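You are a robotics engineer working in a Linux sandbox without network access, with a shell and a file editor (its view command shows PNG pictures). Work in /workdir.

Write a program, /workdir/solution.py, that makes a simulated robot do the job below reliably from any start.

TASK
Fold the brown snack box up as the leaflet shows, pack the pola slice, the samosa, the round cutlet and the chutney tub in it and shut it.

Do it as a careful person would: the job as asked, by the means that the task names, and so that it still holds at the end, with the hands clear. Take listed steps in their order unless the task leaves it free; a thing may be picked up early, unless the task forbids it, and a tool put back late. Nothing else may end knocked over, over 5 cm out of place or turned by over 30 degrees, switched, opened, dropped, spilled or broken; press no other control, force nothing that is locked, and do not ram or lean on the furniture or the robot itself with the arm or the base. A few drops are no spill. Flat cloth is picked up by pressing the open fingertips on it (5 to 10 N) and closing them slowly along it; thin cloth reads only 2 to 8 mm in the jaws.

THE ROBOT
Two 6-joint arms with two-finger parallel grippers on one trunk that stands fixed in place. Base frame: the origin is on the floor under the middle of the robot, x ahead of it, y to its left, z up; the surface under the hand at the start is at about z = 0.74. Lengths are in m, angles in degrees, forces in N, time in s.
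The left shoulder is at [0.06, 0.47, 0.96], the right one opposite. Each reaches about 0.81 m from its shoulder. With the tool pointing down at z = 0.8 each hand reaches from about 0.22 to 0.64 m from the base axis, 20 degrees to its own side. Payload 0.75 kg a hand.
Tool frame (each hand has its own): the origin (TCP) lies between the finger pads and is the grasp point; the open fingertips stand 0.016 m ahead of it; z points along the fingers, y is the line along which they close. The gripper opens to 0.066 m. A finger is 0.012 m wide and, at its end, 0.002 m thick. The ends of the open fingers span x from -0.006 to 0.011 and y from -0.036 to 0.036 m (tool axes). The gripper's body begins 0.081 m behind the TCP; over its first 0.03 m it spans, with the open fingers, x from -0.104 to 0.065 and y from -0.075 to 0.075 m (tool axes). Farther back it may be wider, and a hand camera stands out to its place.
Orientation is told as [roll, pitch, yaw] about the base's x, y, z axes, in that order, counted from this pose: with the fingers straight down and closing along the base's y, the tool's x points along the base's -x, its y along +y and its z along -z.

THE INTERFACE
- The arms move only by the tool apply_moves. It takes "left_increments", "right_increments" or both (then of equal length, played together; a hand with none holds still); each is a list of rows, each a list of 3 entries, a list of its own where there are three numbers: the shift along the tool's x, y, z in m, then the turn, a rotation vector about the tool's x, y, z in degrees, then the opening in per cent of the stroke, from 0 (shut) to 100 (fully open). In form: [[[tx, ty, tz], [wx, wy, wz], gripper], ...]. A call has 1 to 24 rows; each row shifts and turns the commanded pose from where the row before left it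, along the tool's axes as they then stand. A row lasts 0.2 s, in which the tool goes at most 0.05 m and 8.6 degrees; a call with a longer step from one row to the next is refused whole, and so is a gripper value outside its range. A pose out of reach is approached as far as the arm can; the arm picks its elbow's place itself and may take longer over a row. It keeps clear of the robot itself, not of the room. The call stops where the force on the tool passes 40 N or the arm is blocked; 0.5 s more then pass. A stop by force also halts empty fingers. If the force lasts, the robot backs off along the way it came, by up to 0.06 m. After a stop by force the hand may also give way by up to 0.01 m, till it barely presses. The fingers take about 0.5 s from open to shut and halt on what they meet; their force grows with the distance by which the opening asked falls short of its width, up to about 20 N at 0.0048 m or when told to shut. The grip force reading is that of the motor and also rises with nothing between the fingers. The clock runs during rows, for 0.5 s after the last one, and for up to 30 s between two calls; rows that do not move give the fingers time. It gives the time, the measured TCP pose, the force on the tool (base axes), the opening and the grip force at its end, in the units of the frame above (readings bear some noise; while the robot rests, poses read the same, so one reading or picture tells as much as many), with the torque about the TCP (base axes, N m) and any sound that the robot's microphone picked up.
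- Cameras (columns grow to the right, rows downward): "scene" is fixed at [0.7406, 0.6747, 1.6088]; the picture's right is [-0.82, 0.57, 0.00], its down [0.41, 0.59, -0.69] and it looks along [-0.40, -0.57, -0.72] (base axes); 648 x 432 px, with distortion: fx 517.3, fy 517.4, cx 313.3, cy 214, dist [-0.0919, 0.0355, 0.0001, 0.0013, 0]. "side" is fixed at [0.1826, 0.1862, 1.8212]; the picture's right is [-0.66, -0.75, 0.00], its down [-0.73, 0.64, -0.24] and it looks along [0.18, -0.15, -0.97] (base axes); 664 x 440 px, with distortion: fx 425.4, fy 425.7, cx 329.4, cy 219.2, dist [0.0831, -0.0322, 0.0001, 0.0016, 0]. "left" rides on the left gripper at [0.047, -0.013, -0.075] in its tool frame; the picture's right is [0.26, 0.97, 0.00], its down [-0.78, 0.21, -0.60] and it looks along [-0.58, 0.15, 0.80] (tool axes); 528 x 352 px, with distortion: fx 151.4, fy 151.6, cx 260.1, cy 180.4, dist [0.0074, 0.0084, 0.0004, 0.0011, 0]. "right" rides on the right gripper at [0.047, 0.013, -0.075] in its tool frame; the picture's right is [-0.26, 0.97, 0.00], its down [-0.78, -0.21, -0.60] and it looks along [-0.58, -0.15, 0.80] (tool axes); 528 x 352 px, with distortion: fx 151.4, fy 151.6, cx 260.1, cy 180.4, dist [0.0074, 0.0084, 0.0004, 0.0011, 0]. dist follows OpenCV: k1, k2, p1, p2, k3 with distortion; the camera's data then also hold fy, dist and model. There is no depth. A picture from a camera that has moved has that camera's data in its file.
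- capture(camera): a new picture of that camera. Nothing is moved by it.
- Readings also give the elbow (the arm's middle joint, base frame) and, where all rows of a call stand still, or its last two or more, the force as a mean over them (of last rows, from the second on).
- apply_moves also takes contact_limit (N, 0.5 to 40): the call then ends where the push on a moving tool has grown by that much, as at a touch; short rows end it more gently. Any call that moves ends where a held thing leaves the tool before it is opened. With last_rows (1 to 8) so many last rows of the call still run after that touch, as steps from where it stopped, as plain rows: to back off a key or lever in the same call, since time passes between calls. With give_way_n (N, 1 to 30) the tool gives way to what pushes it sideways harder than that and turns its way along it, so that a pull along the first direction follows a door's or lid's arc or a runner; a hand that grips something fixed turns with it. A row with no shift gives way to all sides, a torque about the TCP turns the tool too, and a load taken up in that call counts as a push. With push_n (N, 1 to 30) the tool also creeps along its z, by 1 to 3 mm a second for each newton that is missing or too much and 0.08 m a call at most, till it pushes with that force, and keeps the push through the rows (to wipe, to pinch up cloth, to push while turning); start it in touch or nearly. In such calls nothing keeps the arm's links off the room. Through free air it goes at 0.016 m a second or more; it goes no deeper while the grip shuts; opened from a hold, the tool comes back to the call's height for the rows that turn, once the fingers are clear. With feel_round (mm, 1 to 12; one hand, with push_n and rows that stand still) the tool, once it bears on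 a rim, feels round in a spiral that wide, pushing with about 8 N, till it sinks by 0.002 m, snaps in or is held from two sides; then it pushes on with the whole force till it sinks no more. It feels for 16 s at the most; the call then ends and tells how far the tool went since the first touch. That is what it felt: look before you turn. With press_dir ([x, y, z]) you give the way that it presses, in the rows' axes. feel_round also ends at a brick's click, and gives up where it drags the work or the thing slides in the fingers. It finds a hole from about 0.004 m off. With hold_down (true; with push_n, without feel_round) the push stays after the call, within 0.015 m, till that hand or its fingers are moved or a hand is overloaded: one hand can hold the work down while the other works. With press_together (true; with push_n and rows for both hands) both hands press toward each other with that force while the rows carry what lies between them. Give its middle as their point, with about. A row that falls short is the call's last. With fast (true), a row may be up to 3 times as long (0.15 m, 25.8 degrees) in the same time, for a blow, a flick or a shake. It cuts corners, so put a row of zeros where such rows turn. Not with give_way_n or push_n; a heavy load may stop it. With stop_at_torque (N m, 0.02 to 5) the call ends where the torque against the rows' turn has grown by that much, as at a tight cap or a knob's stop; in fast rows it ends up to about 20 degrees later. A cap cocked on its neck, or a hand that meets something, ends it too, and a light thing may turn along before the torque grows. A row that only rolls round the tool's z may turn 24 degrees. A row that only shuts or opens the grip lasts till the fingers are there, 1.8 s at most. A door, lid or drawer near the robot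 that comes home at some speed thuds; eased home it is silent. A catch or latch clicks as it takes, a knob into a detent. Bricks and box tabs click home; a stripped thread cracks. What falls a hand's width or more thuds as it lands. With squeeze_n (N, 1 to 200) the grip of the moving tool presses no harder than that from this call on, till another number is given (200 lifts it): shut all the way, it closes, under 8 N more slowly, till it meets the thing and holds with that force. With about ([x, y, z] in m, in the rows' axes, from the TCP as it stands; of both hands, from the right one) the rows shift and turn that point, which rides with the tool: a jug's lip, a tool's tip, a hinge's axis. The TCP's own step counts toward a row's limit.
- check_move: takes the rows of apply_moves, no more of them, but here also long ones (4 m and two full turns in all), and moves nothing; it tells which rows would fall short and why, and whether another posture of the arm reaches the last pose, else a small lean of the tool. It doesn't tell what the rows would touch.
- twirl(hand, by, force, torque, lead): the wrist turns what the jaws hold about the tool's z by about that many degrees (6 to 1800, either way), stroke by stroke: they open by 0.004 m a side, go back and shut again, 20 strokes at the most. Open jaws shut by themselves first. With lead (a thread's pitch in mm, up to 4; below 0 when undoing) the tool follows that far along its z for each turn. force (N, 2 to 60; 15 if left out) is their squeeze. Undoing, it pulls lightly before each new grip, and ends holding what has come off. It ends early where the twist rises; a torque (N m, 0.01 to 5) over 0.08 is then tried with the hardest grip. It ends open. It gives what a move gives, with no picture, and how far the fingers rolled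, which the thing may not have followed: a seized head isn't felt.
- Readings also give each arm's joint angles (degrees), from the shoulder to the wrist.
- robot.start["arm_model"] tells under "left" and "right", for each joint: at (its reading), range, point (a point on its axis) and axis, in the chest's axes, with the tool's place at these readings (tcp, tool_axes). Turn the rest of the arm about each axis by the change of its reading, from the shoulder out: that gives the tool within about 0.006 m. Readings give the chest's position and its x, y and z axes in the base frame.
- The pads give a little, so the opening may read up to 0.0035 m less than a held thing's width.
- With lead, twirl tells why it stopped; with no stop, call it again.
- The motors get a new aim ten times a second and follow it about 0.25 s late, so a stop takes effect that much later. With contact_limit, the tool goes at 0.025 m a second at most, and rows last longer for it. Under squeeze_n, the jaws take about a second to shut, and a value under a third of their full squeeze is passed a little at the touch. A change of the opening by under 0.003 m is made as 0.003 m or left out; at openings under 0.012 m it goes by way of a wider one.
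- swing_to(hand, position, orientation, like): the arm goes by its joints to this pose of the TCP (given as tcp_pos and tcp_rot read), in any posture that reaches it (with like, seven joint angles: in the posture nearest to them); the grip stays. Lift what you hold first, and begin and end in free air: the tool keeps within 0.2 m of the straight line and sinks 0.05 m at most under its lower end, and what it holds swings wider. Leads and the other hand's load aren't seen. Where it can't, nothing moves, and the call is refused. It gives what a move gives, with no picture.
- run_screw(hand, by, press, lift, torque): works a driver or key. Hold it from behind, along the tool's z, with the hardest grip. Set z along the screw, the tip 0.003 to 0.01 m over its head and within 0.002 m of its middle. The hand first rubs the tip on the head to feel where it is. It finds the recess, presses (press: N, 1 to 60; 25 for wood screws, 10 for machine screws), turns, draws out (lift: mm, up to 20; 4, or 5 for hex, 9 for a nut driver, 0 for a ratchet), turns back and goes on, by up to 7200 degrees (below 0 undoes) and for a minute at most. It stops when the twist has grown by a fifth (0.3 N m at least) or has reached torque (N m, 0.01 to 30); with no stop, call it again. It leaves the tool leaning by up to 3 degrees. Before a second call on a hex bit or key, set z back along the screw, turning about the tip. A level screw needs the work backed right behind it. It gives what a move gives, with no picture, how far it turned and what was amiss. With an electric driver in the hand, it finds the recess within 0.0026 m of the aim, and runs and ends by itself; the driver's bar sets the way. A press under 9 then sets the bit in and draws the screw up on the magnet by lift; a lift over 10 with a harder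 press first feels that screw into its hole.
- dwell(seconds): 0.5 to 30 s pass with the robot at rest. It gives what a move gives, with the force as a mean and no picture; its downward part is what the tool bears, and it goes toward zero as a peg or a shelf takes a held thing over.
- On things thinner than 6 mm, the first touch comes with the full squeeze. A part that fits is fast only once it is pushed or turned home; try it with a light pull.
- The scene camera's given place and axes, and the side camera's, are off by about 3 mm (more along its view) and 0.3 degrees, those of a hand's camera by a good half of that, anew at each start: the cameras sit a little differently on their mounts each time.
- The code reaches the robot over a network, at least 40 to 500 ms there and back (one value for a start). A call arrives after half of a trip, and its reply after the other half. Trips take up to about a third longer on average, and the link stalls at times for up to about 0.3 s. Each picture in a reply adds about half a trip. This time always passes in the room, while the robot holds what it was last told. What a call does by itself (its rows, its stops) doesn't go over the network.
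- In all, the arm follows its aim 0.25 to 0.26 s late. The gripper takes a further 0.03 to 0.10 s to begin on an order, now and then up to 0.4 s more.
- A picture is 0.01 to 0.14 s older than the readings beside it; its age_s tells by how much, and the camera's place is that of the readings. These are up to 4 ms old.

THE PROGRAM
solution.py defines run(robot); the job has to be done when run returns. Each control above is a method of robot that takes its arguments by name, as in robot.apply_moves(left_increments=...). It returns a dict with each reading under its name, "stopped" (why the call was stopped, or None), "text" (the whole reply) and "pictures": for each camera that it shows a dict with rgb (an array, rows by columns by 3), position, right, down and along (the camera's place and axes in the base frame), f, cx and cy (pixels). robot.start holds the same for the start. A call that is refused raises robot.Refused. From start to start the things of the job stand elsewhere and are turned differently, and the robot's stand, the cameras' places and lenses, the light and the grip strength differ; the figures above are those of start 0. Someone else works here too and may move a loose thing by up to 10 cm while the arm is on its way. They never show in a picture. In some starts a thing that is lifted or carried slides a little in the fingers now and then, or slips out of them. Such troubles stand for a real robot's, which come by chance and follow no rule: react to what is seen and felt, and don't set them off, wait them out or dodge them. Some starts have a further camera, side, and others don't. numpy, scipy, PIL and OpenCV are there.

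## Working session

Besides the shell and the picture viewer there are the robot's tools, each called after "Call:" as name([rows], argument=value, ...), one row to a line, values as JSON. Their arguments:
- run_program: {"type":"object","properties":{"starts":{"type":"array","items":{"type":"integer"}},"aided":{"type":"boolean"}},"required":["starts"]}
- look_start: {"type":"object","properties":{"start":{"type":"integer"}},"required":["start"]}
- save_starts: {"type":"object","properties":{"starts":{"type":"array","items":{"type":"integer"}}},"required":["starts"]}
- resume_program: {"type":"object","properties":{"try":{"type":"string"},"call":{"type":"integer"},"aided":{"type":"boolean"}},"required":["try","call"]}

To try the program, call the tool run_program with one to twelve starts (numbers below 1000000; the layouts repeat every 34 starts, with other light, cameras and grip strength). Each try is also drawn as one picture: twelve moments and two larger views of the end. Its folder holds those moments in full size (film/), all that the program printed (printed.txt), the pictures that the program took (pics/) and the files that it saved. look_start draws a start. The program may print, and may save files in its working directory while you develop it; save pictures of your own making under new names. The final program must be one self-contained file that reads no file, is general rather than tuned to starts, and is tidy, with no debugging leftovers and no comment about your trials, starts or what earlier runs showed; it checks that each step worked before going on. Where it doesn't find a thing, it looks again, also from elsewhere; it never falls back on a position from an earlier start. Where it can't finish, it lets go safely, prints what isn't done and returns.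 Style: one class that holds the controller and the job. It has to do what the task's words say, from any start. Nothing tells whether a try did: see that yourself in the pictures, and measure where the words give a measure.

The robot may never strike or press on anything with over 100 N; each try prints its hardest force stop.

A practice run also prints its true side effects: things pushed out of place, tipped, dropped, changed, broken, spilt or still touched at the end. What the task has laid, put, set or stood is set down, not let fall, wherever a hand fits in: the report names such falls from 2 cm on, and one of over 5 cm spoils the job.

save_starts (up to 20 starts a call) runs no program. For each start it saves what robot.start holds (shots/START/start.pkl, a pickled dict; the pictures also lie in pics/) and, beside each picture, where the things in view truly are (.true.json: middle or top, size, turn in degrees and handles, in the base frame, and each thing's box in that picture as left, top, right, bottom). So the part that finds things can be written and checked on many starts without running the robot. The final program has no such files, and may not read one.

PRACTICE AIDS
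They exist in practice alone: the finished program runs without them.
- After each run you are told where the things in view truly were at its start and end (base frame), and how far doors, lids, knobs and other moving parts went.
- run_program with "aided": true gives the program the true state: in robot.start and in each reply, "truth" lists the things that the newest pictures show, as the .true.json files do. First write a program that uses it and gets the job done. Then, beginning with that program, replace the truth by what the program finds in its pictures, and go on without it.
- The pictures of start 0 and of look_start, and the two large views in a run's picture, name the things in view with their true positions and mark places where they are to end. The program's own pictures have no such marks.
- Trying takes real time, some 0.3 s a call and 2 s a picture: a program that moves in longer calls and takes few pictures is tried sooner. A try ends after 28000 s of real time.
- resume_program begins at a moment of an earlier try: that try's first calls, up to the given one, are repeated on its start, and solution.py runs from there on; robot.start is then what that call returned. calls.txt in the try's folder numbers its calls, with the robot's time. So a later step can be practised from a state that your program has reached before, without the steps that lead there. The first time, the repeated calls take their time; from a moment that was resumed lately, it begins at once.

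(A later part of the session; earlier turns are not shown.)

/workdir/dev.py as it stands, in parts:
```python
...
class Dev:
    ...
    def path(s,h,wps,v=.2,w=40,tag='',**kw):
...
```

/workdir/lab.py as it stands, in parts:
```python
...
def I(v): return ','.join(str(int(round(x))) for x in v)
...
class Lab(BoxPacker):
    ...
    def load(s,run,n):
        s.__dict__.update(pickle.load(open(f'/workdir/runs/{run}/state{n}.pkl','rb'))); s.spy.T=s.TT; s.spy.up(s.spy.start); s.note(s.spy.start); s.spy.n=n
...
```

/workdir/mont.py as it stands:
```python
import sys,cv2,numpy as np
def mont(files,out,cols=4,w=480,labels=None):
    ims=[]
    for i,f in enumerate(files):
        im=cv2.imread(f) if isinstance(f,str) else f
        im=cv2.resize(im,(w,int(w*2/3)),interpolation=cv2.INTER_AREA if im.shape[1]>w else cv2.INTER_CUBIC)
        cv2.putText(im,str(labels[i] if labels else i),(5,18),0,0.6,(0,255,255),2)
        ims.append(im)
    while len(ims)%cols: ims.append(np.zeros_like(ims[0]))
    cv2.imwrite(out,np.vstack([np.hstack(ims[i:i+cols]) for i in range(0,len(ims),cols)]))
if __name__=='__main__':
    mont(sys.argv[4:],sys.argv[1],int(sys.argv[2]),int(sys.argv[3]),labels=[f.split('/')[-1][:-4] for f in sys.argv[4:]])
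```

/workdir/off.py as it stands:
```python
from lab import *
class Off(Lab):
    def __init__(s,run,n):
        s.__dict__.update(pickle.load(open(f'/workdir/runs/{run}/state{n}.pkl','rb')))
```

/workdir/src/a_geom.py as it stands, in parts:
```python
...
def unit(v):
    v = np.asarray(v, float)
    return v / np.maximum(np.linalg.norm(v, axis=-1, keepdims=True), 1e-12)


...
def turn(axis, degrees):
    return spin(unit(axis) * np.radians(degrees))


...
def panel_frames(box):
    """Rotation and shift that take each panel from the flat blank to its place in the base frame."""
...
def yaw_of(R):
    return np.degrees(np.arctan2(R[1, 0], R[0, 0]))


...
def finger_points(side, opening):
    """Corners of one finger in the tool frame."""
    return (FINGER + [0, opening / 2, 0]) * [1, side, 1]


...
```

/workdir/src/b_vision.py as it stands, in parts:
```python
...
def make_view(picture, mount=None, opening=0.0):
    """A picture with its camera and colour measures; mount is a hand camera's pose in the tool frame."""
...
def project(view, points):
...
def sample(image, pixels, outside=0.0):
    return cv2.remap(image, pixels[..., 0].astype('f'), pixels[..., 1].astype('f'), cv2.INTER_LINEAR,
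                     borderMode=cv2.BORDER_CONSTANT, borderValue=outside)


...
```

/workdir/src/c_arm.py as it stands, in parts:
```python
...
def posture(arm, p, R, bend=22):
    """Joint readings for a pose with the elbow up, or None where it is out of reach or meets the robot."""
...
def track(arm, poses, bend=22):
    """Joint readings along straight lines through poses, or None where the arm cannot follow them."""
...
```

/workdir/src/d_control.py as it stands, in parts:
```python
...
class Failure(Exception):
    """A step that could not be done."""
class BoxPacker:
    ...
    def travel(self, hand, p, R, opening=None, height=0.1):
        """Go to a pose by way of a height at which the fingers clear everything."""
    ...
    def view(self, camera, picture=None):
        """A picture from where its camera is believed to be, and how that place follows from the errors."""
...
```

Call:
resume_program(try="052_start3", call=573, aided=true)

```text
start 3: the program ran to its end; ended at 1122 s after 12 calls; force stops 0; side effects: none; picture: runs/053_start3/film.png
truly, at the start (base frame, m): brown snack box middle [0.351, 0.113, 0.741], turned 0.0 degrees; pola slice middle [0.344, -0.199, 0.761], turned 71.0 degrees; brown snack box inside top [0.351, 0.115, 0.743], turned 0.0 degrees; samosa middle [0.422, -0.225, 0.759], turned 71.0 degrees; round cutlet middle [0.502, -0.253, 0.759], turned -109.0 degrees; chutney tub middle [0.58, -0.28, 0.761], turned 71.0 degrees; brown snack box front wall middle [0.35, -0.012, 0.741], turned to -0.0 degrees (shut 90.0, open 0.0); brown snack box wall top middle [0.35, -0.04, 0.741], turned to -0.0 degrees (shut 90.0, open 0.0); brown snack box left side middle [0.23, 0.114, 0.741], turned to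 0.0 degrees (shut 90.0, open 0.0); brown snack box right side middle [0.471, 0.113, 0.741], turned to 0.0 degrees (shut 90.0, open 0.0); brown snack box inner wall middle [0.35, -0.067, 0.741], turned to 0.0 degrees (shut 90.0, open 0.0); brown snack box left front ear middle [0.23, -0.013, 0.741], turned to -0.0 degrees (shut 90.0, open 0.0); brown snack box right front ear middle [0.471, -0.015, 0.741], turned to -0.0 degrees (shut 90.0, open 0.0); brown snack box back wall middle [0.351, 0.239, 0.741], turned to -0.0 degrees (shut 90.0, open 0.0); small white board middle [0.462, -0.239, 0.745], turned 71.0 degrees; brown snack box left back ear middle [0.231, 0.239, 0.741], turned to 0.0 degrees (shut 90.0, open 0.0)
truly, at the end (base frame, m): brown snack box middle [0.392, 0.097, 0.741], turned 6.0 degrees; pola slice middle [0.344, -0.199, 0.761], turned 71.0 degrees; brown snack box inside top [0.391, 0.098, 0.743], turned 6.0 degrees; samosa middle [0.422, -0.225, 0.759], turned 71.0 degrees; round cutlet middle [0.502, -0.253, 0.759], turned -109.0 degrees; chutney tub middle [0.58, -0.28, 0.761], turned 71.0 degrees; small white board middle [0.462, -0.239, 0.745], turned 71.0 degrees; green napkin middle [0.588, -0.464, 0.763], its own corners [[0.603, -0.467, 0.741], [0.621, -0.36, 0.741], [0.556, -0.395, 0.754], [0.571, -0.583, 0.741]], 23% lying open; brown snack box lid flap middle [0.364, 0.349, 0.919], turned to 98.8 degrees (shut 90.0, open 0.0); brown snack box left lid wing middle [0.271, 0.282, 0.849], turned to 64.8 degrees (shut 90.0, open 0.0); brown snack box lid middle [0.369, 0.303, 0.836], turned to 23.8 degrees (shut 90.0, open 0.0); brown snack box front wall middle [0.403, -0.004, 0.766], turned to 89.6 degrees (shut 90.0, open 0.0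); brown snack box wall top middle [0.402, -0.001, 0.79], turned to 76.7 degrees (shut 90.0, open 0.0); brown snack box inner wall middle [0.402, 0.003, 0.767], turned to 102.2 degrees (shut 90.0, open 0.0); brown snack box right lid wing middle [0.468, 0.303, 0.85], turned to 70.5 degrees (shut 90.0, open 0.0); brown snack box left back ear middle [0.31, 0.191, 0.766], turned to 80.8 degrees (shut 90.0, open 0.0)
truly, parts that move: brown snack box front wall turns from 90 (shut) to 0 (open) degrees: -0 at the start, -0 to 89.6 on the way, 89.6 at the end; brown snack box wall top turns from 90 (shut) to 0 (open) degrees: -0 at the start, -0 to 78.6 on the way, 76.7 at the end; brown snack box left side turns from 90 (shut) to 0 (open) degrees: 0 at the start, 0 to 89 on the way, 88.5 at the end; brown snack box right side turns from 90 (shut) to 0 (open) degrees: 0 at the start, 0 to 88.6 on the way, 88.4 at the end; brown snack box inner wall turns from 90 (shut) to 0 (open) degrees: 0 at the start, 0 to 102.2 on the way, 102.2 at the end; brown snack box left front ear turns from 90 (shut) to 0 (open) degrees: -0 at the start, -0 to -0 on the way, -0 at the end; brown snack box right front ear turns from 90 (shut) to 0 (open) degrees: -0 at the start, -0 to -0 on the way, -0 at the end; brown snack box back wall turns from 90 (shut) to 0 (open) degrees: -0 at the start, -0 to 68.5 on the way, 25.6 at the end
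```

```bash
cd /workdir; r=$(ls -d runs/* | tail -1); ls $r/pics/*.png; python3 mont.py v/a.png 2 1300 $(ls $r/pics/*.png | tail -6)
```

```text
runs/053_start3/pics/655_scene.png
runs/053_start3/pics/659_right.png
runs/053_start3/pics/661_right.png
runs/053_start3/pics/663_right.png
runs/053_start3/pics/665_right.png
runs/053_start3/pics/666_scene.png
runs/053_start3/pics/667_side.png
```

View /workdir/v/a.png

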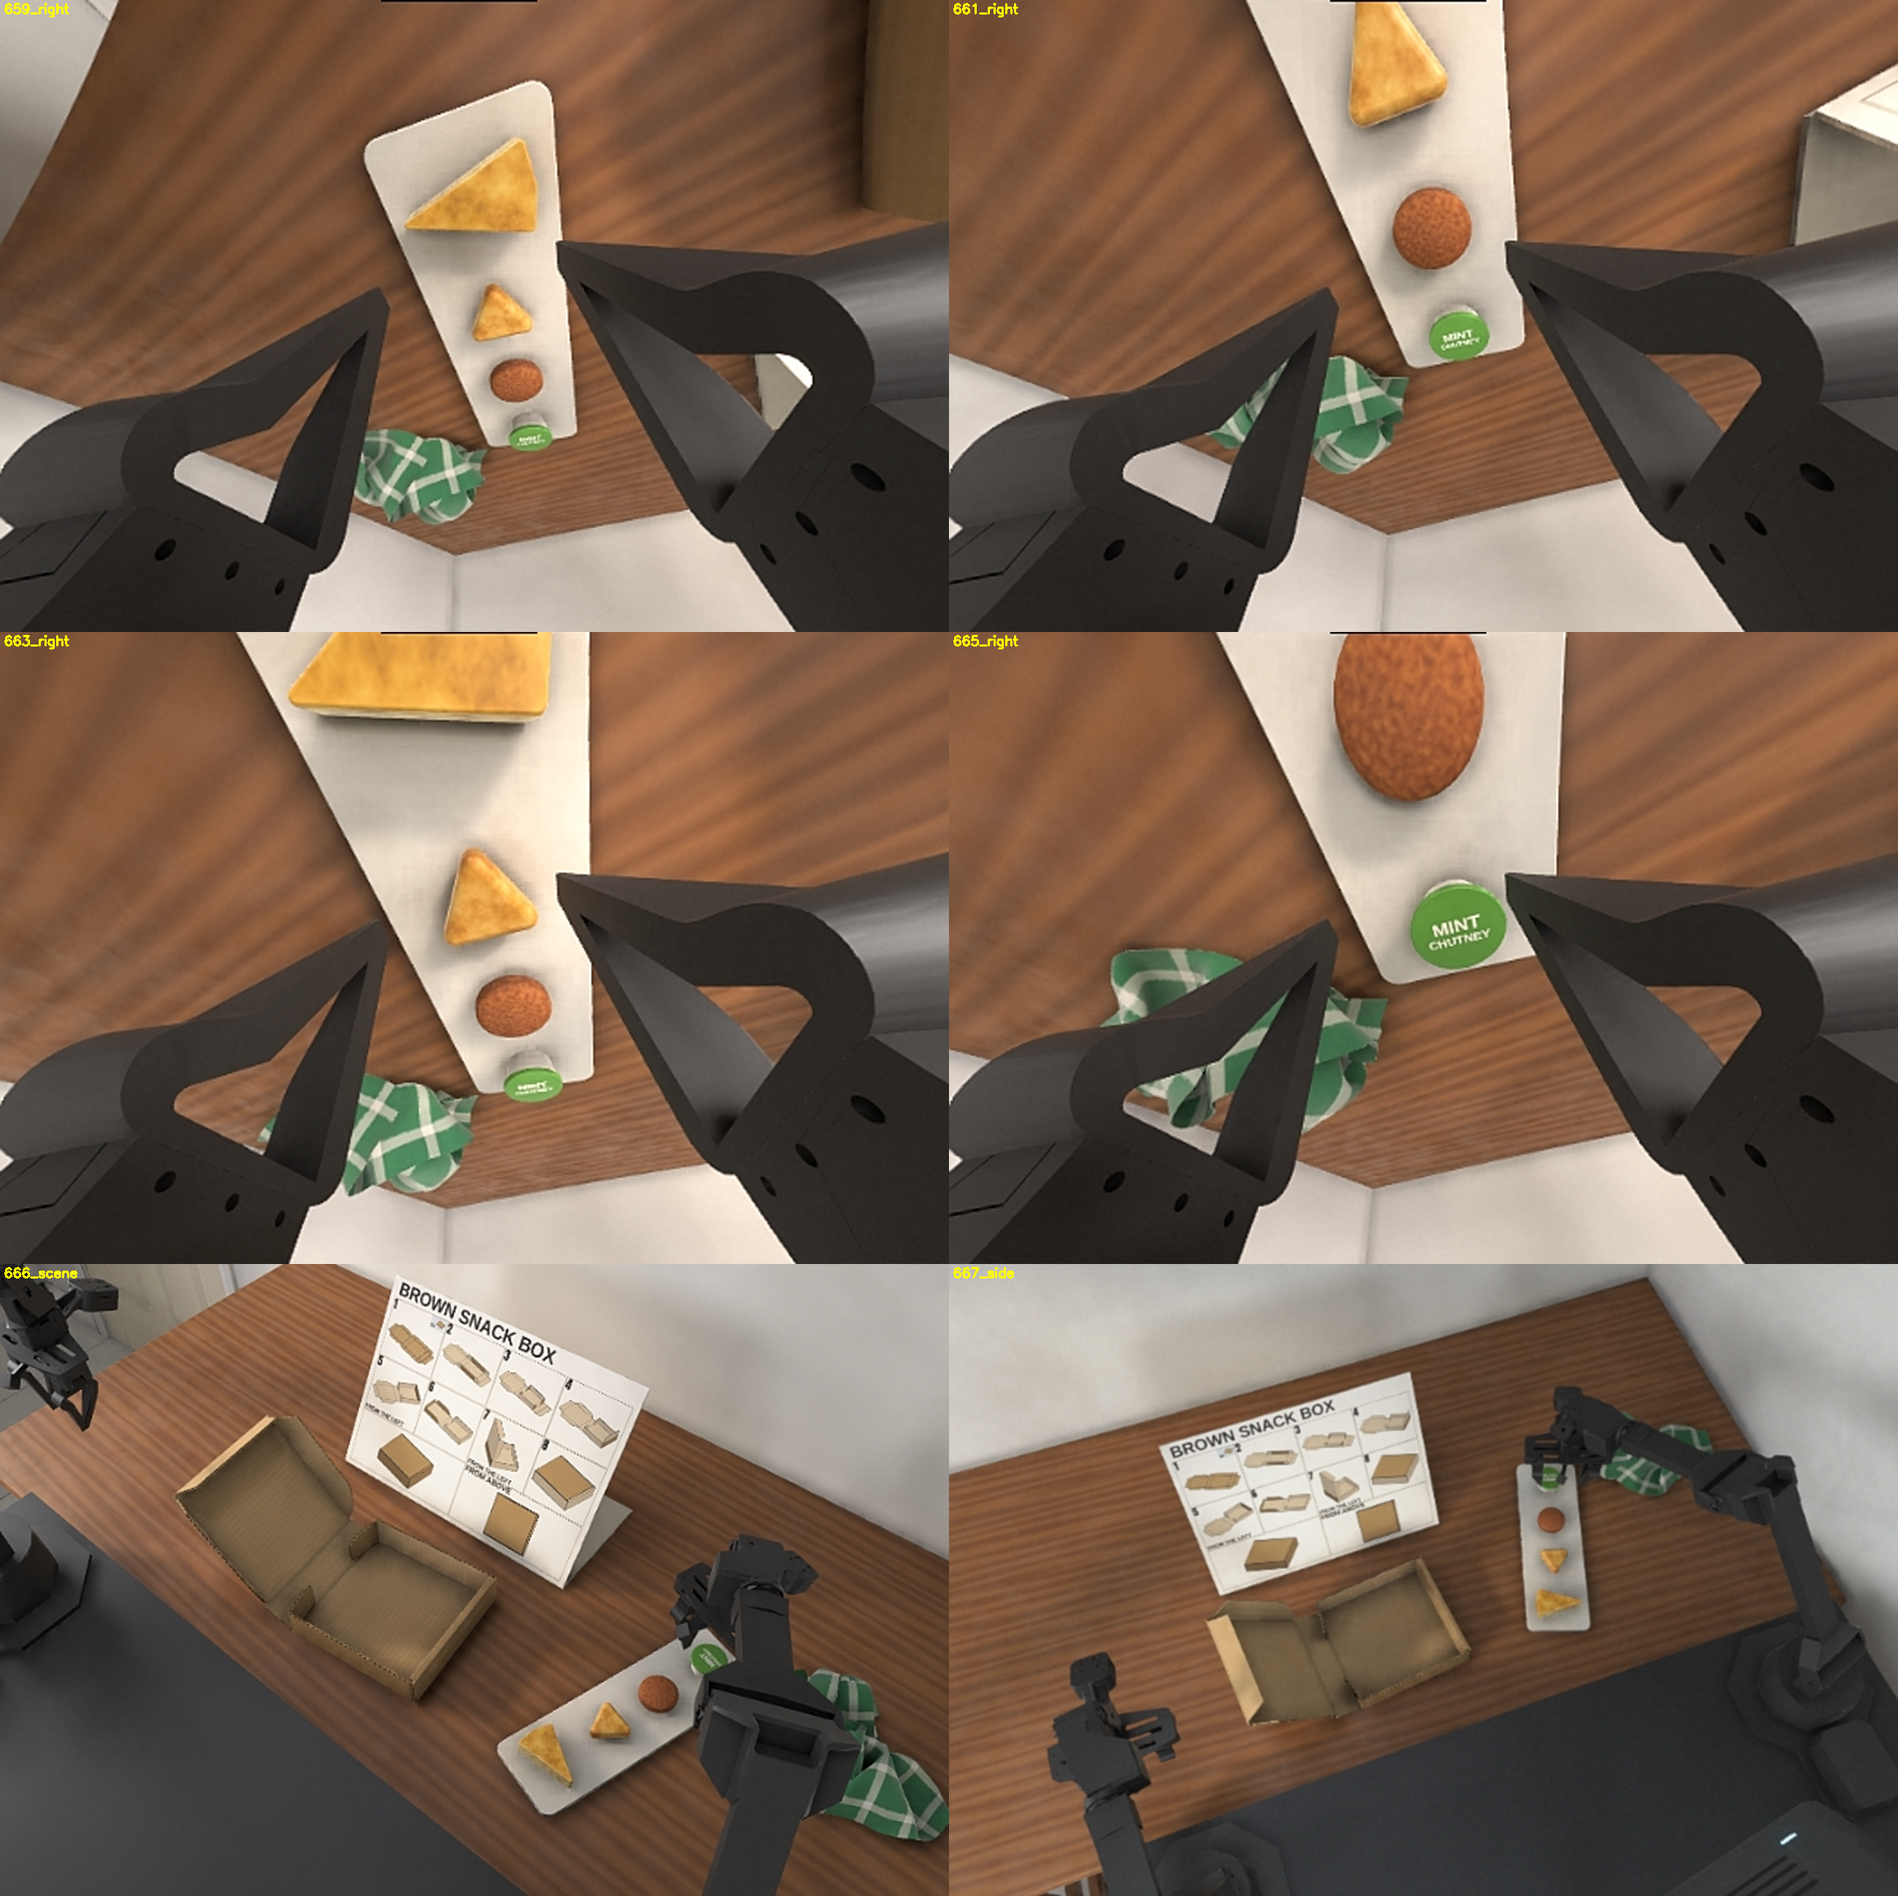

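```bash
cd /workdir; cat > t11.py <<'E'
from lab import *
import json
def ortho(view,c,half,z,res=.001):
    n=int(2*half/res); g=(np.arange(n)-n/2+.5)*res
    P=np.stack(np.broadcast_arrays(c[0]+g[None,:],c[1]+g[:,None],z),-1)
    return project(view,P)[0]
rows={}
for st in range(34):
    S=pickle.load(open(f'shots/{st}/start.pkl','rb'))
    for cam in ('scene','side'):
        v=make_view(S['pictures'][cam]); T={t['name']:t for t in json.load(open(f'shots/{st}/pics/000_{cam}.true.json'))['things']}
        rg=np.log(v['rgb'][...,0]+10)-np.log(v['rgb'][...,1]+10); gb=v['warm']-rg
        def col(p,h=.008):
            px=ortho(v,p,h,p[2]); return [np.median(sample(im,px)) for im in (rg,gb,v['light'])]
        for k in ('pola slice','samosa','round cutlet','chutney tub'):
            if k in T and 'box' in T[k]:
                c=col(T[k]['centre'][:2]+[T[k]['foot_top_z'][1]],.008 if k!='chutney tub' else .016)
                if c[2]>4.2: rows.setdefault(k,[]).append(c)
        b=T.get('brown snack box')
        if b:
            rows.setdefault('card',[]).append(col(b['centre'],.05))
            m=(rg>.25)&(gb>.15)&(v['tan']<0); rows.setdefault('wood',[]).append([np.median(im[m]) for im in (rg,gb,v['light'])])
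for k,r in rows.items():
    r=np.array(r); print(k,len(r)); print(np.percentile(r,[3,15,50,85,97],axis=0).T.round(2))
V=pickle.load(open('runs/053_start3/views.pkl','rb'))
ims=[]
for v,c,z in ((V[0],(.344,-.199),.772),(V[1],(.422,-.225),.769),(V[1],(.502,-.253),.769),(V[1],(.58,-.28),.773)):
    px=ortho(v,c,.06,z,.0004); ims.append(sample(v['rgb'],px))
    rg=np.log(v['rgb'][...,0]+10)-np.log(v['rgb'][...,1]+10); px=ortho(v,c,.008,z); print([np.median(sample(im,px)).round(2) for im in (rg,v['warm']-rg,v['light'])])
cv2.imwrite('v/a.png',np.hstack(ims)[...,::-1].clip(0,255).astype('u1'))
E
python3 t11.py
```

```text
pola slice 62
[[0.26 0.29 0.32 0.36 0.38]
 [0.54 0.64 0.75 0.84 0.9 ]
 [4.72 4.85 4.96 5.09 5.17]]
samosa 63
[[0.23 0.28 0.3  0.34 0.37]
 [0.39 0.55 0.64 0.7  0.76]
 [4.82 4.91 5.02 5.16 5.2 ]]
round cutlet 67
[[0.45 0.48 0.51 0.54 0.56]
 [0.36 0.38 0.41 0.47 0.5 ]
 [4.33 4.37 4.46 4.61 4.68]]
chutney tub 65
[[-0.31 -0.29 -0.25 -0.16 -0.01]
 [ 0.11  0.38  0.51  0.59  0.63]
 [ 4.33  4.89  5.    5.12  5.23]]
card 68
[[0.04 0.07 0.19 0.22 0.24]
 [0.   0.09 0.29 0.33 0.36]
 [4.01 4.39 5.01 5.15 5.22]]
wood 68
[[0.32 0.33 0.36 0.39 0.41]
 [0.27 0.29 0.31 0.36 0.38]
 [4.33 4.41 4.53 4.62 4.69]]
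[np.float32(0.34), np.float32(0.81), np.float32(5.04)]
[np.float32(0.29), np.float32(0.63), np.float32(5.18)]
[np.float32(0.52), np.float32(0.45), np.float32(4.61)]
[np.float32(-0.19), np.float32(0.43), np.float32(5.2)]
```

View /workdir/v/a.png

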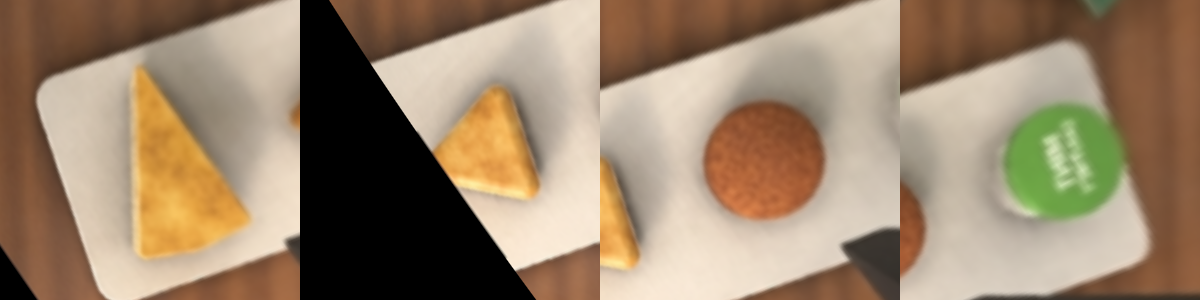

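```bash
cd /workdir; cat > t11.py <<'E'
from lab import *
import json
for st in range(0,34):
    T={}
    for cam in ('scene','side','right'):
        T.update({t['name']:t for t in json.load(open(f'shots/{st}/pics/000_{cam}.true.json'))['things']})
    b=T['brown snack box']
    print(st,'box',b['centre'][:2],b['yaw'],' '.join(f"{k[:3]}{T[k]['centre'][:2]}{T[k]['yaw']:.0f}" for k in ('pola slice','samosa','chutney tub') if k in T),{tuple(T[k]['size']) for k in ('pola slice',)},[k for k in T if 'nap' in k])
E
python3 t11.py | sed 's/, /,/g'
```

```text
0 box [0.388,0.13] 22.0 pol[0.659,-0.175]-89 sam[0.577,-0.178]-89 chu[0.409,-0.182]-89 {(0.079,0.048,0.022)} []
1 box [0.453,0.095] -8.0 pol[0.338,-0.275]97 sam[0.42,-0.265]97 chu[0.587,-0.245]97 {(0.079,0.048,0.022)} []
2 box [0.443,0.119] 10.0 pol[0.556,-0.198]-77 sam[0.476,-0.218]-77 chu[0.313,-0.256]-77 {(0.079,0.048,0.022)} []
3 box [0.351,0.113] 0.0 pol[0.344,-0.199]71 sam[0.422,-0.225]71 chu[0.58,-0.28]71 {(0.079,0.048,0.022)} []
4 box [0.41,0.144] -25.0 pol[0.382,-0.2]85 sam[0.464,-0.207]85 chu[0.631,-0.221]85 {(0.079,0.048,0.022)} []
5 box [0.431,0.117] 8.0 pol[0.438,-0.215]83 sam[0.52,-0.225]83 chu[0.686,-0.246]83 {(0.079,0.048,0.022)} []
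6 box [0.349,0.02] -9.0 pol[0.59,-0.346]-91 sam[0.507,-0.345]-91 chu[0.34,-0.342]-91 {(0.079,0.048,0.022)} []
7 box [0.364,0.141] -1.0 pol[0.557,-0.161]-72 sam[0.478,-0.187]-72 chu[0.319,-0.237]-72 {(0.079,0.048,0.022)} ['green napkin']
8 box [0.432,0.145] 23.0 pol[0.533,-0.151]-89 sam[0.45,-0.153]-89 chu[0.283,-0.154]-89 {(0.079,0.048,0.022)} ['green napkin']
9 box [0.369,0.126] 6.0 pol[0.287,-0.21]96 sam[0.369,-0.2]96 chu[0.536,-0.183]96 {(0.079,0.048,0.022)} ['green napkin']
10 box [0.409,0.177] 23.0 pol[0.555,-0.202]-93 sam[0.472,-0.198]-93 chu[0.305,-0.189]-93 {(0.079,0.048,0.022)} ['green napkin']
11 box [0.43,0.128] 25.0 pol[0.309,-0.288]98 sam[0.391,-0.277]98 chu[0.557,-0.254]98 {(0.079,0.048,0.022)} []
12 box [0.33,0.108] 7.0 pol[0.32,-0.241]88 sam[0.402,-0.244]88 chu[0.569,-0.251]88 {(0.079,0.048,0.022)} []
13 box [0.472,0.078] -19.0 pol[0.658,-0.2]-87 sam[0.575,-0.205]-87 chu[0.408,-0.214]-87 {(0.079,0.048,0.022)} ['green napkin']
14 box [0.385,0.176] 1.0 pol[0.559,-0.197]-95 sam[0.477,-0.19]-95 chu[0.31,-0.176]-95 {(0.079,0.048,0.022)} []
15 box [0.459,0.092] 8.0 pol[0.558,-0.199]-89 sam[0.475,-0.202]-89 chu[0.308,-0.205]-89 {(0.079,0.048,0.022)} []
16 box [0.348,0.172] 15.0 pol[0.387,-0.151]9 sam[0.402,-0.233]9 chu[0.429,-0.398]9 {(0.079,0.048,0.022)} ['green napkin']
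17 box [0.393,0.122] 32.0 pol[0.539,-0.193]-101 sam[0.458,-0.177]-101 chu[0.294,-0.144]-101 {(0.079,0.048,0.022)} []
18 box [0.457,0.031] -2.0 pol[0.552,-0.284]-100 sam[0.471,-0.27]-100 chu[0.306,-0.241]-100 {(0.079,0.048,0.022)} []
19 box [0.392,0.117] 22.0 pol[0.357,-0.266]104 sam[0.437,-0.246]104 chu[0.599,-0.206]104 {(0.079,0.048,0.022)} []
20 box [0.376,0.196] 36.0 pol[0.358,-0.228]94 sam[0.441,-0.222]94 chu[0.608,-0.21]94 {(0.079,0.048,0.022)} []
21 box [0.282,0.041] -21.0 pol[0.325,-0.263]106 sam[0.404,-0.24]106 chu[0.565,-0.195]106 {(0.079,0.048,0.022)} ['green napkin']
22 box [0.396,0.133] -22.0 pol[0.551,-0.187]-94 sam[0.469,-0.183]-94 chu[0.302,-0.172]-94 {(0.079,0.048,0.022)} []
23 box [0.358,0.072] -17.0 pol[0.334,-0.202]84 sam[0.416,-0.21]84 chu[0.583,-0.227]84 {(0.079,0.048,0.022)} []
24 box [0.432,0.162] -7.0 pol[0.349,-0.217]85 sam[0.432,-0.223]85 chu[0.598,-0.237]85 {(0.079,0.048,0.022)} []
25 box [0.517,0.215] -20.0 pol[0.474,-0.352]-174 sam[0.464,-0.27]-174 chu[0.446,-0.103]-174 {(0.079,0.048,0.022)} []
26 box [0.439,0.092] 12.0 pol[0.559,-0.199]-86 sam[0.476,-0.205]-86 chu[0.309,-0.215]-86 {(0.079,0.048,0.022)} []
27 box [0.452,0.177] -18.0 pol[0.38,-0.231]104 sam[0.46,-0.21]104 chu[0.623,-0.17]104 {(0.079,0.048,0.022)} []
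28 box [0.396,0.123] 18.0 pol[0.56,-0.196]-90 sam[0.477,-0.197]-90 chu[0.31,-0.197]-90 {(0.079,0.048,0.022)} []
29 box [0.488,0.135] -8.0 pol[0.65,-0.176]-90 sam[0.568,-0.177]-90 chu[0.4,-0.178]-90 {(0.079,0.048,0.022)} []
30 box [0.489,0.174] 2.0 pol[0.554,-0.195]-89 sam[0.471,-0.197]-89 chu[0.304,-0.198]-89 {(0.079,0.048,0.022)} ['green napkin']
31 box [0.474,0.173] -12.0 pol[0.681,-0.237]-94 sam[0.598,-0.233]-94 chu[0.431,-0.222]-94 {(0.079,0.048,0.022)} []
32 box [0.401,0.105] -9.0 pol[0.55,-0.157]-86 sam[0.468,-0.164]-86 chu[0.301,-0.176]-86 {(0.079,0.048,0.022)} []
33 box [0.428,0.066] -15.0 pol[0.684,-0.278]-100 sam[0.603,-0.265]-100 chu[0.438,-0.236]-100 {(0.079,0.048,0.022)} []
```

```bash
cd /workdir; cat >> src/b_vision.py <<'E'


def _ring(radius, count=24, start=0, span=360, centre=(0, 0)):
    angles = np.radians(start + np.linspace(0, span, count, endpoint=span < 360))
    return np.c_[np.cos(angles), np.sin(angles)] * radius + centre


def _food(colour, height, period, outline, grips):
    """A thing to pack: outline in mm, the turn after which it repeats, grips as (jaw direction, x, y, width)."""
    return SimpleNamespace(colour=colour, height=height / 1000, period=period, outline=np.array(outline) / 1000,
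                           grips=[(way, np.array([x, y, 0]) / 1000, width / 1000) for way, x, y, width in grips])


FOODS = {
    'pola slice': _food('yellow', 22, 360, np.r_[_ring(1.5, 3, -70, 140, (47, 0)), _ring(78, 5, 162.5, 35, (51, 0))],
                        [(90, -3, 0, 38), (98, -3, 0, 38), (82, -3, 0, 38)]),
    'samosa': _food('yellow', 19, 120,
                    np.concatenate([_ring(6, 5, a - 60, 120, _ring(21.5, 3)[a // 120]) for a in (0, 120, 240)]),
                    [(a, *_ring(5.3, 3)[a // 120], 45) for a in (0, 120, 240)]),
    'round cutlet': _food('red', 19, 1, _ring(24.5), [(a, 0, 0, 50) for a in range(0, 180, 15)]),
    'chutney tub': _food('green', 23, 1, _ring(23.5), [(a, 0, 0, 47) for a in range(0, 180, 15)]),
}
BOARD = TABLE + 0.01


def ground_pixels(view, low, high, z, step):
    """Pixels of a level grid of points between two corners; rows run along y and columns along x."""
    x, y = (np.arange(a, b, step) for a, b in zip(low, high))
    pixels, depth = project(view, np.stack(np.broadcast_arrays(x[None, :], y[:, None], z), -1))
    return np.where(depth[..., None] > 0.02, pixels, -10)


def food_colour(view, colour):
    """How much each pixel looks like food of this colour, from 0 to 1."""
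    red = (view['warm'] - view['tan']) / 2
    yellow = view['warm'] - red
    wood = (red > 0.25) & (yellow > 0.15) & (view['tan'] < 0) & (view['hidden'] == 0)
    wood_red, wood_yellow = (np.median(red[wood]), np.median(yellow[wood])) if wood.sum() > 2000 else (0.36, 0.31)
    red, yellow = red - wood_red, yellow - wood_yellow
    ramps = dict(yellow=[(yellow - 0.1) / 0.1, (red + 0.3) / 0.06, (view['tan'] - 0.02) / 0.08],
                 red=[(red - 0.04) / 0.07, (0.3 - yellow) / 0.08],
                 green=[(-0.33 - red) / 0.1, (yellow + 0.08) / 0.1])[colour]
    return np.prod(np.clip(ramps, 0, 1), 0).astype('f') * (view['hidden'] == 0)


def match_food(view, name, low, high, floor, step=0.002):
    """The best match of a food's outline between two corners: its score, place and turn."""
    food, reach = FOODS[name], 0.064
    low, high = np.array(low[:2]) - reach, np.array(high[:2]) + reach + step
    pixels = ground_pixels(view, low, high, floor + food.height * (1 if food.colour == 'green' else 0.85), step)
    colour = sample(food_colour(view, food.colour), pixels)
    half, best = int(reach / step), SimpleNamespace(score=-1)
    for yaw in range(0, food.period, 3 if step < 0.002 else 8):
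        corners = (food.outline @ turn(Z, yaw)[:2, :2].T / step + half) * 16
        inside = cv2.fillConvexPoly(np.zeros((2 * half + 1,) * 2, 'u1'), corners.astype(np.int32), 1, shift=4)
        ring = (inside == 0) & (cv2.distanceTransform(1 - inside, cv2.DIST_L2, 5) < 0.009 / step)
        scores = cv2.matchTemplate(colour, (inside / inside.sum() - ring / ring.sum()).astype('f'), cv2.TM_CCORR)
        _, score, _, place = cv2.minMaxLoc(scores)
        if score > best.score:
            best = SimpleNamespace(score=score, p=np.r_[low + (np.array(place) + half) * step, floor], yaw=yaw)
    return best
E
cat > t11.py <<'E'
from lab import *
import json,time
V=pickle.load(open('runs/053_start3/views.pkl','rb'))
for v in V:
    print(' | '.join(f"{m.score:.2f} {I(m.p[:2]*1e3)} {m.yaw}" for k in FOODS for m in [match_food(v,k,(.2,-.5),(.75,.2),BOARD)]))
t0=time.time()
for st in range(34):
    S=pickle.load(open(f'shots/{st}/start.pkl','rb')); T={}
    for cam in ('scene','side','right'):
        T.update({t['name']:t for t in json.load(open(f'shots/{st}/pics/000_{cam}.true.json'))['things']})
    o=[]
    for cam in ('scene','side'):
        v=make_view(S['pictures'][cam])
        o.append(' '.join(f"{m.score*100:3.0f}/{np.linalg.norm(m.p[:2]-T[k]['centre'][:2])*1e3:<3.0f}" for k in FOODS for m in [match_food(v,k,(.2,-.5),(.75,.2),BOARD)]))
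    print(f'{st:2d}',' | '.join(o))
print(time.time()-t0)
E
python3 t11.py
```

```text
0.88 356,-186 248 | 0.85 432,-222 40 | 0.87 502,-246 0 | 0.84 582,-272 0
0.51 442,-220 56 | 0.70 438,-226 32 | 0.84 508,-250 0 | 0.87 586,-276 0
0.59 426,-216 152 | 0.82 434,-222 48 | 0.88 502,-246 0 | 0.79 582,-272 0
0.00 490,-264 56 | 0.00 506,-246 0 | 0.77 512,-252 0 | 0.85 586,-276 0
0.88 352,-188 248 | 0.84 428,-228 40 | 0.88 502,-252 0 | 0.79 582,-278 0
0.84 352,-184 248 | 0.71 428,-222 32 | 0.72 502,-248 0 | 0.59 582,-276 0
 0  82/19   85/11   81/8    82/5   |  84/13   75/7    72/0    81/1  
 1  70/31   60/93   65/16   74/8   |  88/13   81/9    86/2    88/3  
 2  86/9    83/10   85/5    84/4   |  85/13   72/6    72/1    81/1  
 3  87/11   81/6    87/2    41/184 |  85/14   71/86   71/6    74/4  
 4  68/26   78/9    73/8    77/4   |  69/18   83/92   82/8    89/7  
 5  62/93   78/8    73/2    79/7   |  91/13   75/3    83/7    89/4  
 6  64/84   87/9    88/2    67/4   |  86/7    77/6    75/6    81/6  
 7  83/11   72/9    75/3    76/3   |  84/8    71/87   70/4    83/3  
 8  85/16   86/18   85/12   85/9   |  84/3    75/12   74/9    86/8  
 9  71/9    68/9    83/9    44/291 |  83/14   71/86   73/1    84/1  
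10   2/103   2/6    80/4    73/5   |  86/12   76/3    76/4    88/3  
11  87/8    78/7    81/3    87/2   |  89/18   79/10   83/5    89/5  
12  71/27   70/10   65/9    77/5   |  84/15   71/86   74/6    84/3  
13  67/84   87/7    89/2    88/3   |  85/8    77/9    78/6    84/4  
14  74/28   79/6    73/5    33/451 |  82/11   70/89   71/3    86/3  
15  83/11   86/13   86/5    86/2   |  86/13   79/4    80/3    88/2  
16  85/13   70/85   80/2    84/5   |  86/13   76/6    79/2    41/180
17  88/11   73/2    84/5    85/4   |  84/11   71/91   74/3    84/4  
18   5/41    7/109  75/6    69/5   |  86/13   76/1    78/6    85/8  
19  80/15   70/79    2/277  42/261 |  84/12   69/83   74/3    81/5  
20  78/16   71/3    66/1    74/6   |  87/16   76/6    79/6    82/3  
21  66/99   80/15   81/13   81/7   |  88/12   79/4    83/3    84/1  
22  81/16   79/3    81/4    81/6   |  83/15   71/3    69/2    46/424
23  67/32   62/86   77/13   79/9   |  86/11   71/80   77/3    85/3  
24  62/95   78/9    77/8    82/4   |  89/15   74/5    79/4    84/4  
25  68/98   73/17   74/13   75/12  |  82/7    75/6    76/3    83/5  
26  82/21   81/5    67/7    76/3   |  84/12   73/4    73/3    81/3  
27  66/90   78/6    77/4    78/12  |  86/17   78/4    77/6    87/5  
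28  71/20   76/17   68/17   78/11  |  56/7    55/85   75/3    85/2  
29  90/16   70/87   86/2    72/3   |  85/8    75/7    76/4    35/454
30  80/25   75/6    63/4    75/0   |  53/82   72/7    73/2    83/0  
31  85/17   85/10   86/6    74/4   |  85/5    69/9    71/7    84/6  
32  84/9    78/7    78/4    81/4   |  88/13   71/8    77/2    85/1  
33  72/27   79/16   21/6    26/355 |  85/10   82/8    80/2    86/0  
7.794571399688721
```

```bash
cd /workdir; python3 - <<'E'
s=open('src/b_vision.py').read()
i=s.index("def match_food(")
s=s[:i]+'''def match_food(view, name, low, high, floor, step):
    """The best match of a food's outline between two corners: its score, place and turn."""
    food, half = FOODS[name], int(0.07 / step)
    low, high = np.array(low[:2]) - half * step, np.array(high[:2]) + (half + 1) * step
    colour = sample(food_colour(view, food.colour), ground_pixels(view, low, high, floor + 0.9 * food.height, step))

    def best(food, colour):
        found = []
        for yaw in range(0, food.period, 3 if step < 0.002 else 8):
            corners = (food.outline @ turn(Z, yaw)[:2, :2].T / step + half) * 16
            inside = cv2.fillConvexPoly(np.zeros((2 * half + 1,) * 2, 'u1'), corners.astype(np.int32), 1, shift=4)
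            ring = (inside == 0) & (cv2.distanceTransform(1 - inside, cv2.DIST_L2, 5) < 0.016 / step)
            scores = cv2.matchTemplate(colour, ((inside - 0.6 * ring) / inside.sum()).astype('f'), cv2.TM_CCORR)
            found.append(cv2.minMaxLoc(scores)[1::2] + (yaw,))
        return max(found)

    for _ in range(3):
        score, (column, row), yaw = best(food, colour)
        around = np.pad(colour, half // 3)[row:row + 2 * (half + half // 3), column:column + 2 * (half + half // 3)]
        if all(best(rival, around)[0] < score for rival in FOODS.values()
               if rival.colour == food.colour and rival is not food):
            return SimpleNamespace(score=score, p=np.r_[low + (np.array([column, row]) + half) * step, floor], yaw=yaw)
        cv2.circle(colour, (column + half, row + half), int(0.04 / step), 0, -1)
    return SimpleNamespace(score=0.0, p=np.r_[low, floor], yaw=0)


def food_outline(name, p, yaw):
    return p[:2] + FOODS[name].outline @ turn(Z, yaw)[:2, :2].T


def gap(outline, points):
    """The least distance of points from an outline, negative inside it."""
    return min((-cv2.pointPolygonTest(outline.astype('f') * 1000, tuple(point[:2] * 1000), True) / 1000
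                for point in points), default=1.0)
'''
open('src/b_vision.py','w').write(s)
open('src/g_pack.py','w').write('''
    # ------------------------------------------------------------ packing

    def spot_food(self, name, views, low, high, step=0.002):
        """The clearest sight of a food between two corners, on whatever it lies, or None."""
        view, seen = max(((view, match_food(view, name, low, high, BOARD, step)) for view in views),
                         key=lambda pair: pair[1].score)
        if seen.score < 0.55:
            return None
        around = np.c_[seen.p[:2] + _ring(0.04), np.full(24, BOARD)]
        pixels = project(view, around)[0][None]
        white = (sample(view['warm'], pixels, 1.0) < 0.3) & (sample(view['light'], pixels) > 4.4)
        inside = abs((seen.p - self.box['p']) @ self.box['R'])[:2].max() < 0.095
        if inside or white.mean() < 0.15:
            seen = match_food(view, name, seen.p - 0.015, seen.p + 0.015, TABLE + CARD * inside, step)
        seen.inside = inside
        return seen

    def view_from(self, hand, point, height):
        """A picture from over a point, with the tool leaning toward the shoulder as far as it must."""
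        outward = unit((point - self.arms[hand].points[1]) * [1, 1, 0])
        for lean in (0, 10, 20, 30, 40):
            R = turn(np.cross(outward, Z), lean) @ turn(Z, np.degrees(np.arctan2(outward[1], outward[0]))) @ DOWN
            p = point - height * R[:, 2]
            if posture(self.arms[hand], p, R, 25) is not None:
                break
        self.travel(hand, p, R, STROKE, 0.085)
        return self.view(hand)

    def find_food(self, hand, name):
        """Find a food with the fixed cameras or by looking over the table, and then from close by."""
        low, high = (0.2, -0.55), (0.78, 0.3)
        for point in (None, (0.35, -0.2), (0.55, -0.2), self.box['p'], (0.4, -0.4), (0.6, -0.35), (0.3, -0.05)):
            views = [] if point is None else [self.view_from(hand, np.r_[point[:2], TABLE], 0.17)]
            seen = self.spot_food(name, views + [self.view(camera) for camera in self.fixed], low, high)
            if seen:
                seen = self.spot_food(name, [self.view_from(hand, seen.p, 0.1)], seen.p - 0.05, seen.p + 0.05)
            if seen:
                return seen
        raise Failure(f'the {name} is not to be seen')

    def fits_in_box(self, pose, opening):
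        """Whether the hand, with its fingertips in the box, is clear of the walls, the lid and what is packed."""
        ends = np.concatenate([finger_points(side, opening) for side in (-1, 1)]).reshape(2, 4, 4, 3)
        fingers = pose['p'] + np.linspace(ends[:, 0], ends[:, 1], 12).reshape(-1, 3) @ pose['R'].T
        x, y, z = ((fingers - self.at(0, 0, 0)) @ self.box['R']).T
        R, t = panel_frames(self.box)['lid']
        return (not ((z < 0.053) & (np.maximum(abs(x), abs(y + -0.002)) > 0.09)).any()
                and ((pose['p'] + HAND @ pose['R'].T - t) @ R[:, 2]).min() > 0.045
                and all(gap(outline, fingers[z < 0.029]) > 0.003 for outline in self.packed.values()))

    def plan_carry(self, hand, name, seen):
        """The easiest grip on a food with which it can also be set down in a free quarter of the box."""
        arm, food = self.arms[hand], FOODS[name]
        quarters = sorted((self.at(x, y, CARD) for x in (-0.039, 0.039) for y in (-0.037, 0.041)),
                          key=lambda point: -np.linalg.norm(point - arm.points[1]))
        quarters = [point for point in quarters if all(gap(outline, [point]) > 0.02 for outline in self.packed.values())]
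        options = sorted(((lean, tilt) for lean in (0, 12, -12, 22, -22, 30, -30, 37, -37, 43, -43)
                          for tilt in (0, 8, -8, 15, -15, 22, -22)), key=lambda way: abs(way[0]) + 4 * abs(way[1]))

        def grip(p, yaw, way, middle, lean, tilt):
            R = turn(Z, yaw + way - 90) @ turn(X, tilt) @ turn(Y, lean) @ DOWN
            point = p + turn(Z, yaw) @ middle + (0.011 + 0.012 * np.sin(np.radians(abs(tilt)))) * Z
            return dict(p=point - R @ [0.003, 0, 0.009], R=R)

        def ease(pose, rise):
            joints = track(arm, [pose, dict(pose, p=pose['p'] + rise * Z)], 14)
            return None if joints is None else np.degrees(joints[0])

        for centre in quarters:
            for lean, tilt in options:
                picks = [(abs(q[5]) / 6 - min(q[2], 60), way + flip, middle, width)
                         for way, middle, width in food.grips for flip in (0, 180)
                         if (q := ease(pose := grip(seen.p, seen.yaw, way + flip, middle, lean, tilt), 0.04)) is not None
                         and (not seen.inside or self.fits_in_box(pose, width + 0.012))
                         and all(gap(outline, [pose['p'] + side * 0.036 * pose['R'][:, 1] for side in (-1, 1)]) > 0.012
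                                 for outline in self.waiting.values())]
                for _, way, middle, width in sorted(picks, key=lambda pick: pick[0])[:2]:
                    places = []
                    for yaw in range(0, 360, 15):
                        local = food_outline(name, np.zeros(3), yaw - yaw_of(self.box['R']))
                        p = centre - self.box['R'] @ np.r_[(local.max(0) + local.min(0)) / 2, 0]
                        pose = grip(p, yaw, way, middle, lean, tilt / 2)
                        if (self.fits_in_box(pose, width + 0.012) and (q := ease(pose, 0.06)) is not None
                                and all(gap(outline, food_outline(name, p, yaw)) > 0.005 for outline in self.packed.values())):
                            places.append((abs(q[5]) / 6 - min(q[2], 60), yaw, pose))
                    if places:
                        return (grip(seen.p, seen.yaw, way, middle, lean, tilt),
                                min(places, key=lambda place: place[:2])[2], width)
        raise Failure(f'the {name} cannot be reached')
''')
E
cat > t11.py <<'E'
from off import *
import json,time
s=Off('053_start3',585) if os.path.exists('runs/053_start3/state585.pkl') else Off('052_start3',573)
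def tl(R): return round(np.degrees(np.arccos(-R[2,2])))
for st,(bx,by) in ((3,(.39,.10)),(31,(.39,.10)),(33,(.39,.1)),(5,(.39,.07))):
    T={}
    for cam in ('scene','side','right'):
        T.update({t['name']:t for t in json.load(open(f'shots/{st}/pics/000_{cam}.true.json'))['things']})
    s.box=dict(s.box,p=np.array([bx,by,.7415])); s.packed={}; s.waiting={}
    for k in FOODS:
        t0=time.time(); seen=SimpleNamespace(p=np.r_[T[k]['centre'][:2],BOARD],yaw=T[k]['yaw']+(180 if 'pola' in k else 90),inside=False)
        try: a,b,w=s.plan_carry('right',k,seen)
        except Failure as e: print(e,time.time()-t0); continue
        print(st,k,tl(a['R']),tl(b['R']),I((b['p']-s.box['p'])@s.box['R']*1e3),round(time.time()-t0,1))
        s.packed[k]=b['p'][:2]+_ring(.025) if 0 else b['p'][:2]+FOODS['round cutlet'].outline
E
python3 t11.py
```

```text
3 pola slice 43 43 31,37,21 1.6
3 samosa 37 37 -39,31,18 1.0
3 round cutlet 23 22 36,-43,21 2.2
3 chutney tub 12 12 -38,-42,21 0.2
31 pola slice 45 44 41,28,23 2.8
31 samosa 38 37 -37,36,19 3.4
31 round cutlet 23 22 36,-43,21 1.8
31 chutney tub 12 12 -38,-42,21 0.2
33 pola slice 44 43 41,28,22 1.8
33 samosa 38 37 -37,36,19 3.3
33 round cutlet 23 22 36,-43,21 1.7
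33 chutney tub 12 12 -38,-42,21 0.2
5 pola slice 30 30 40,25,19 0.8
5 samosa 22 22 -38,35,20 0.4
5 round cutlet 12 12 37,-41,21 0.2
5 chutney tub 22 22 -38,-43,20 0.6
```

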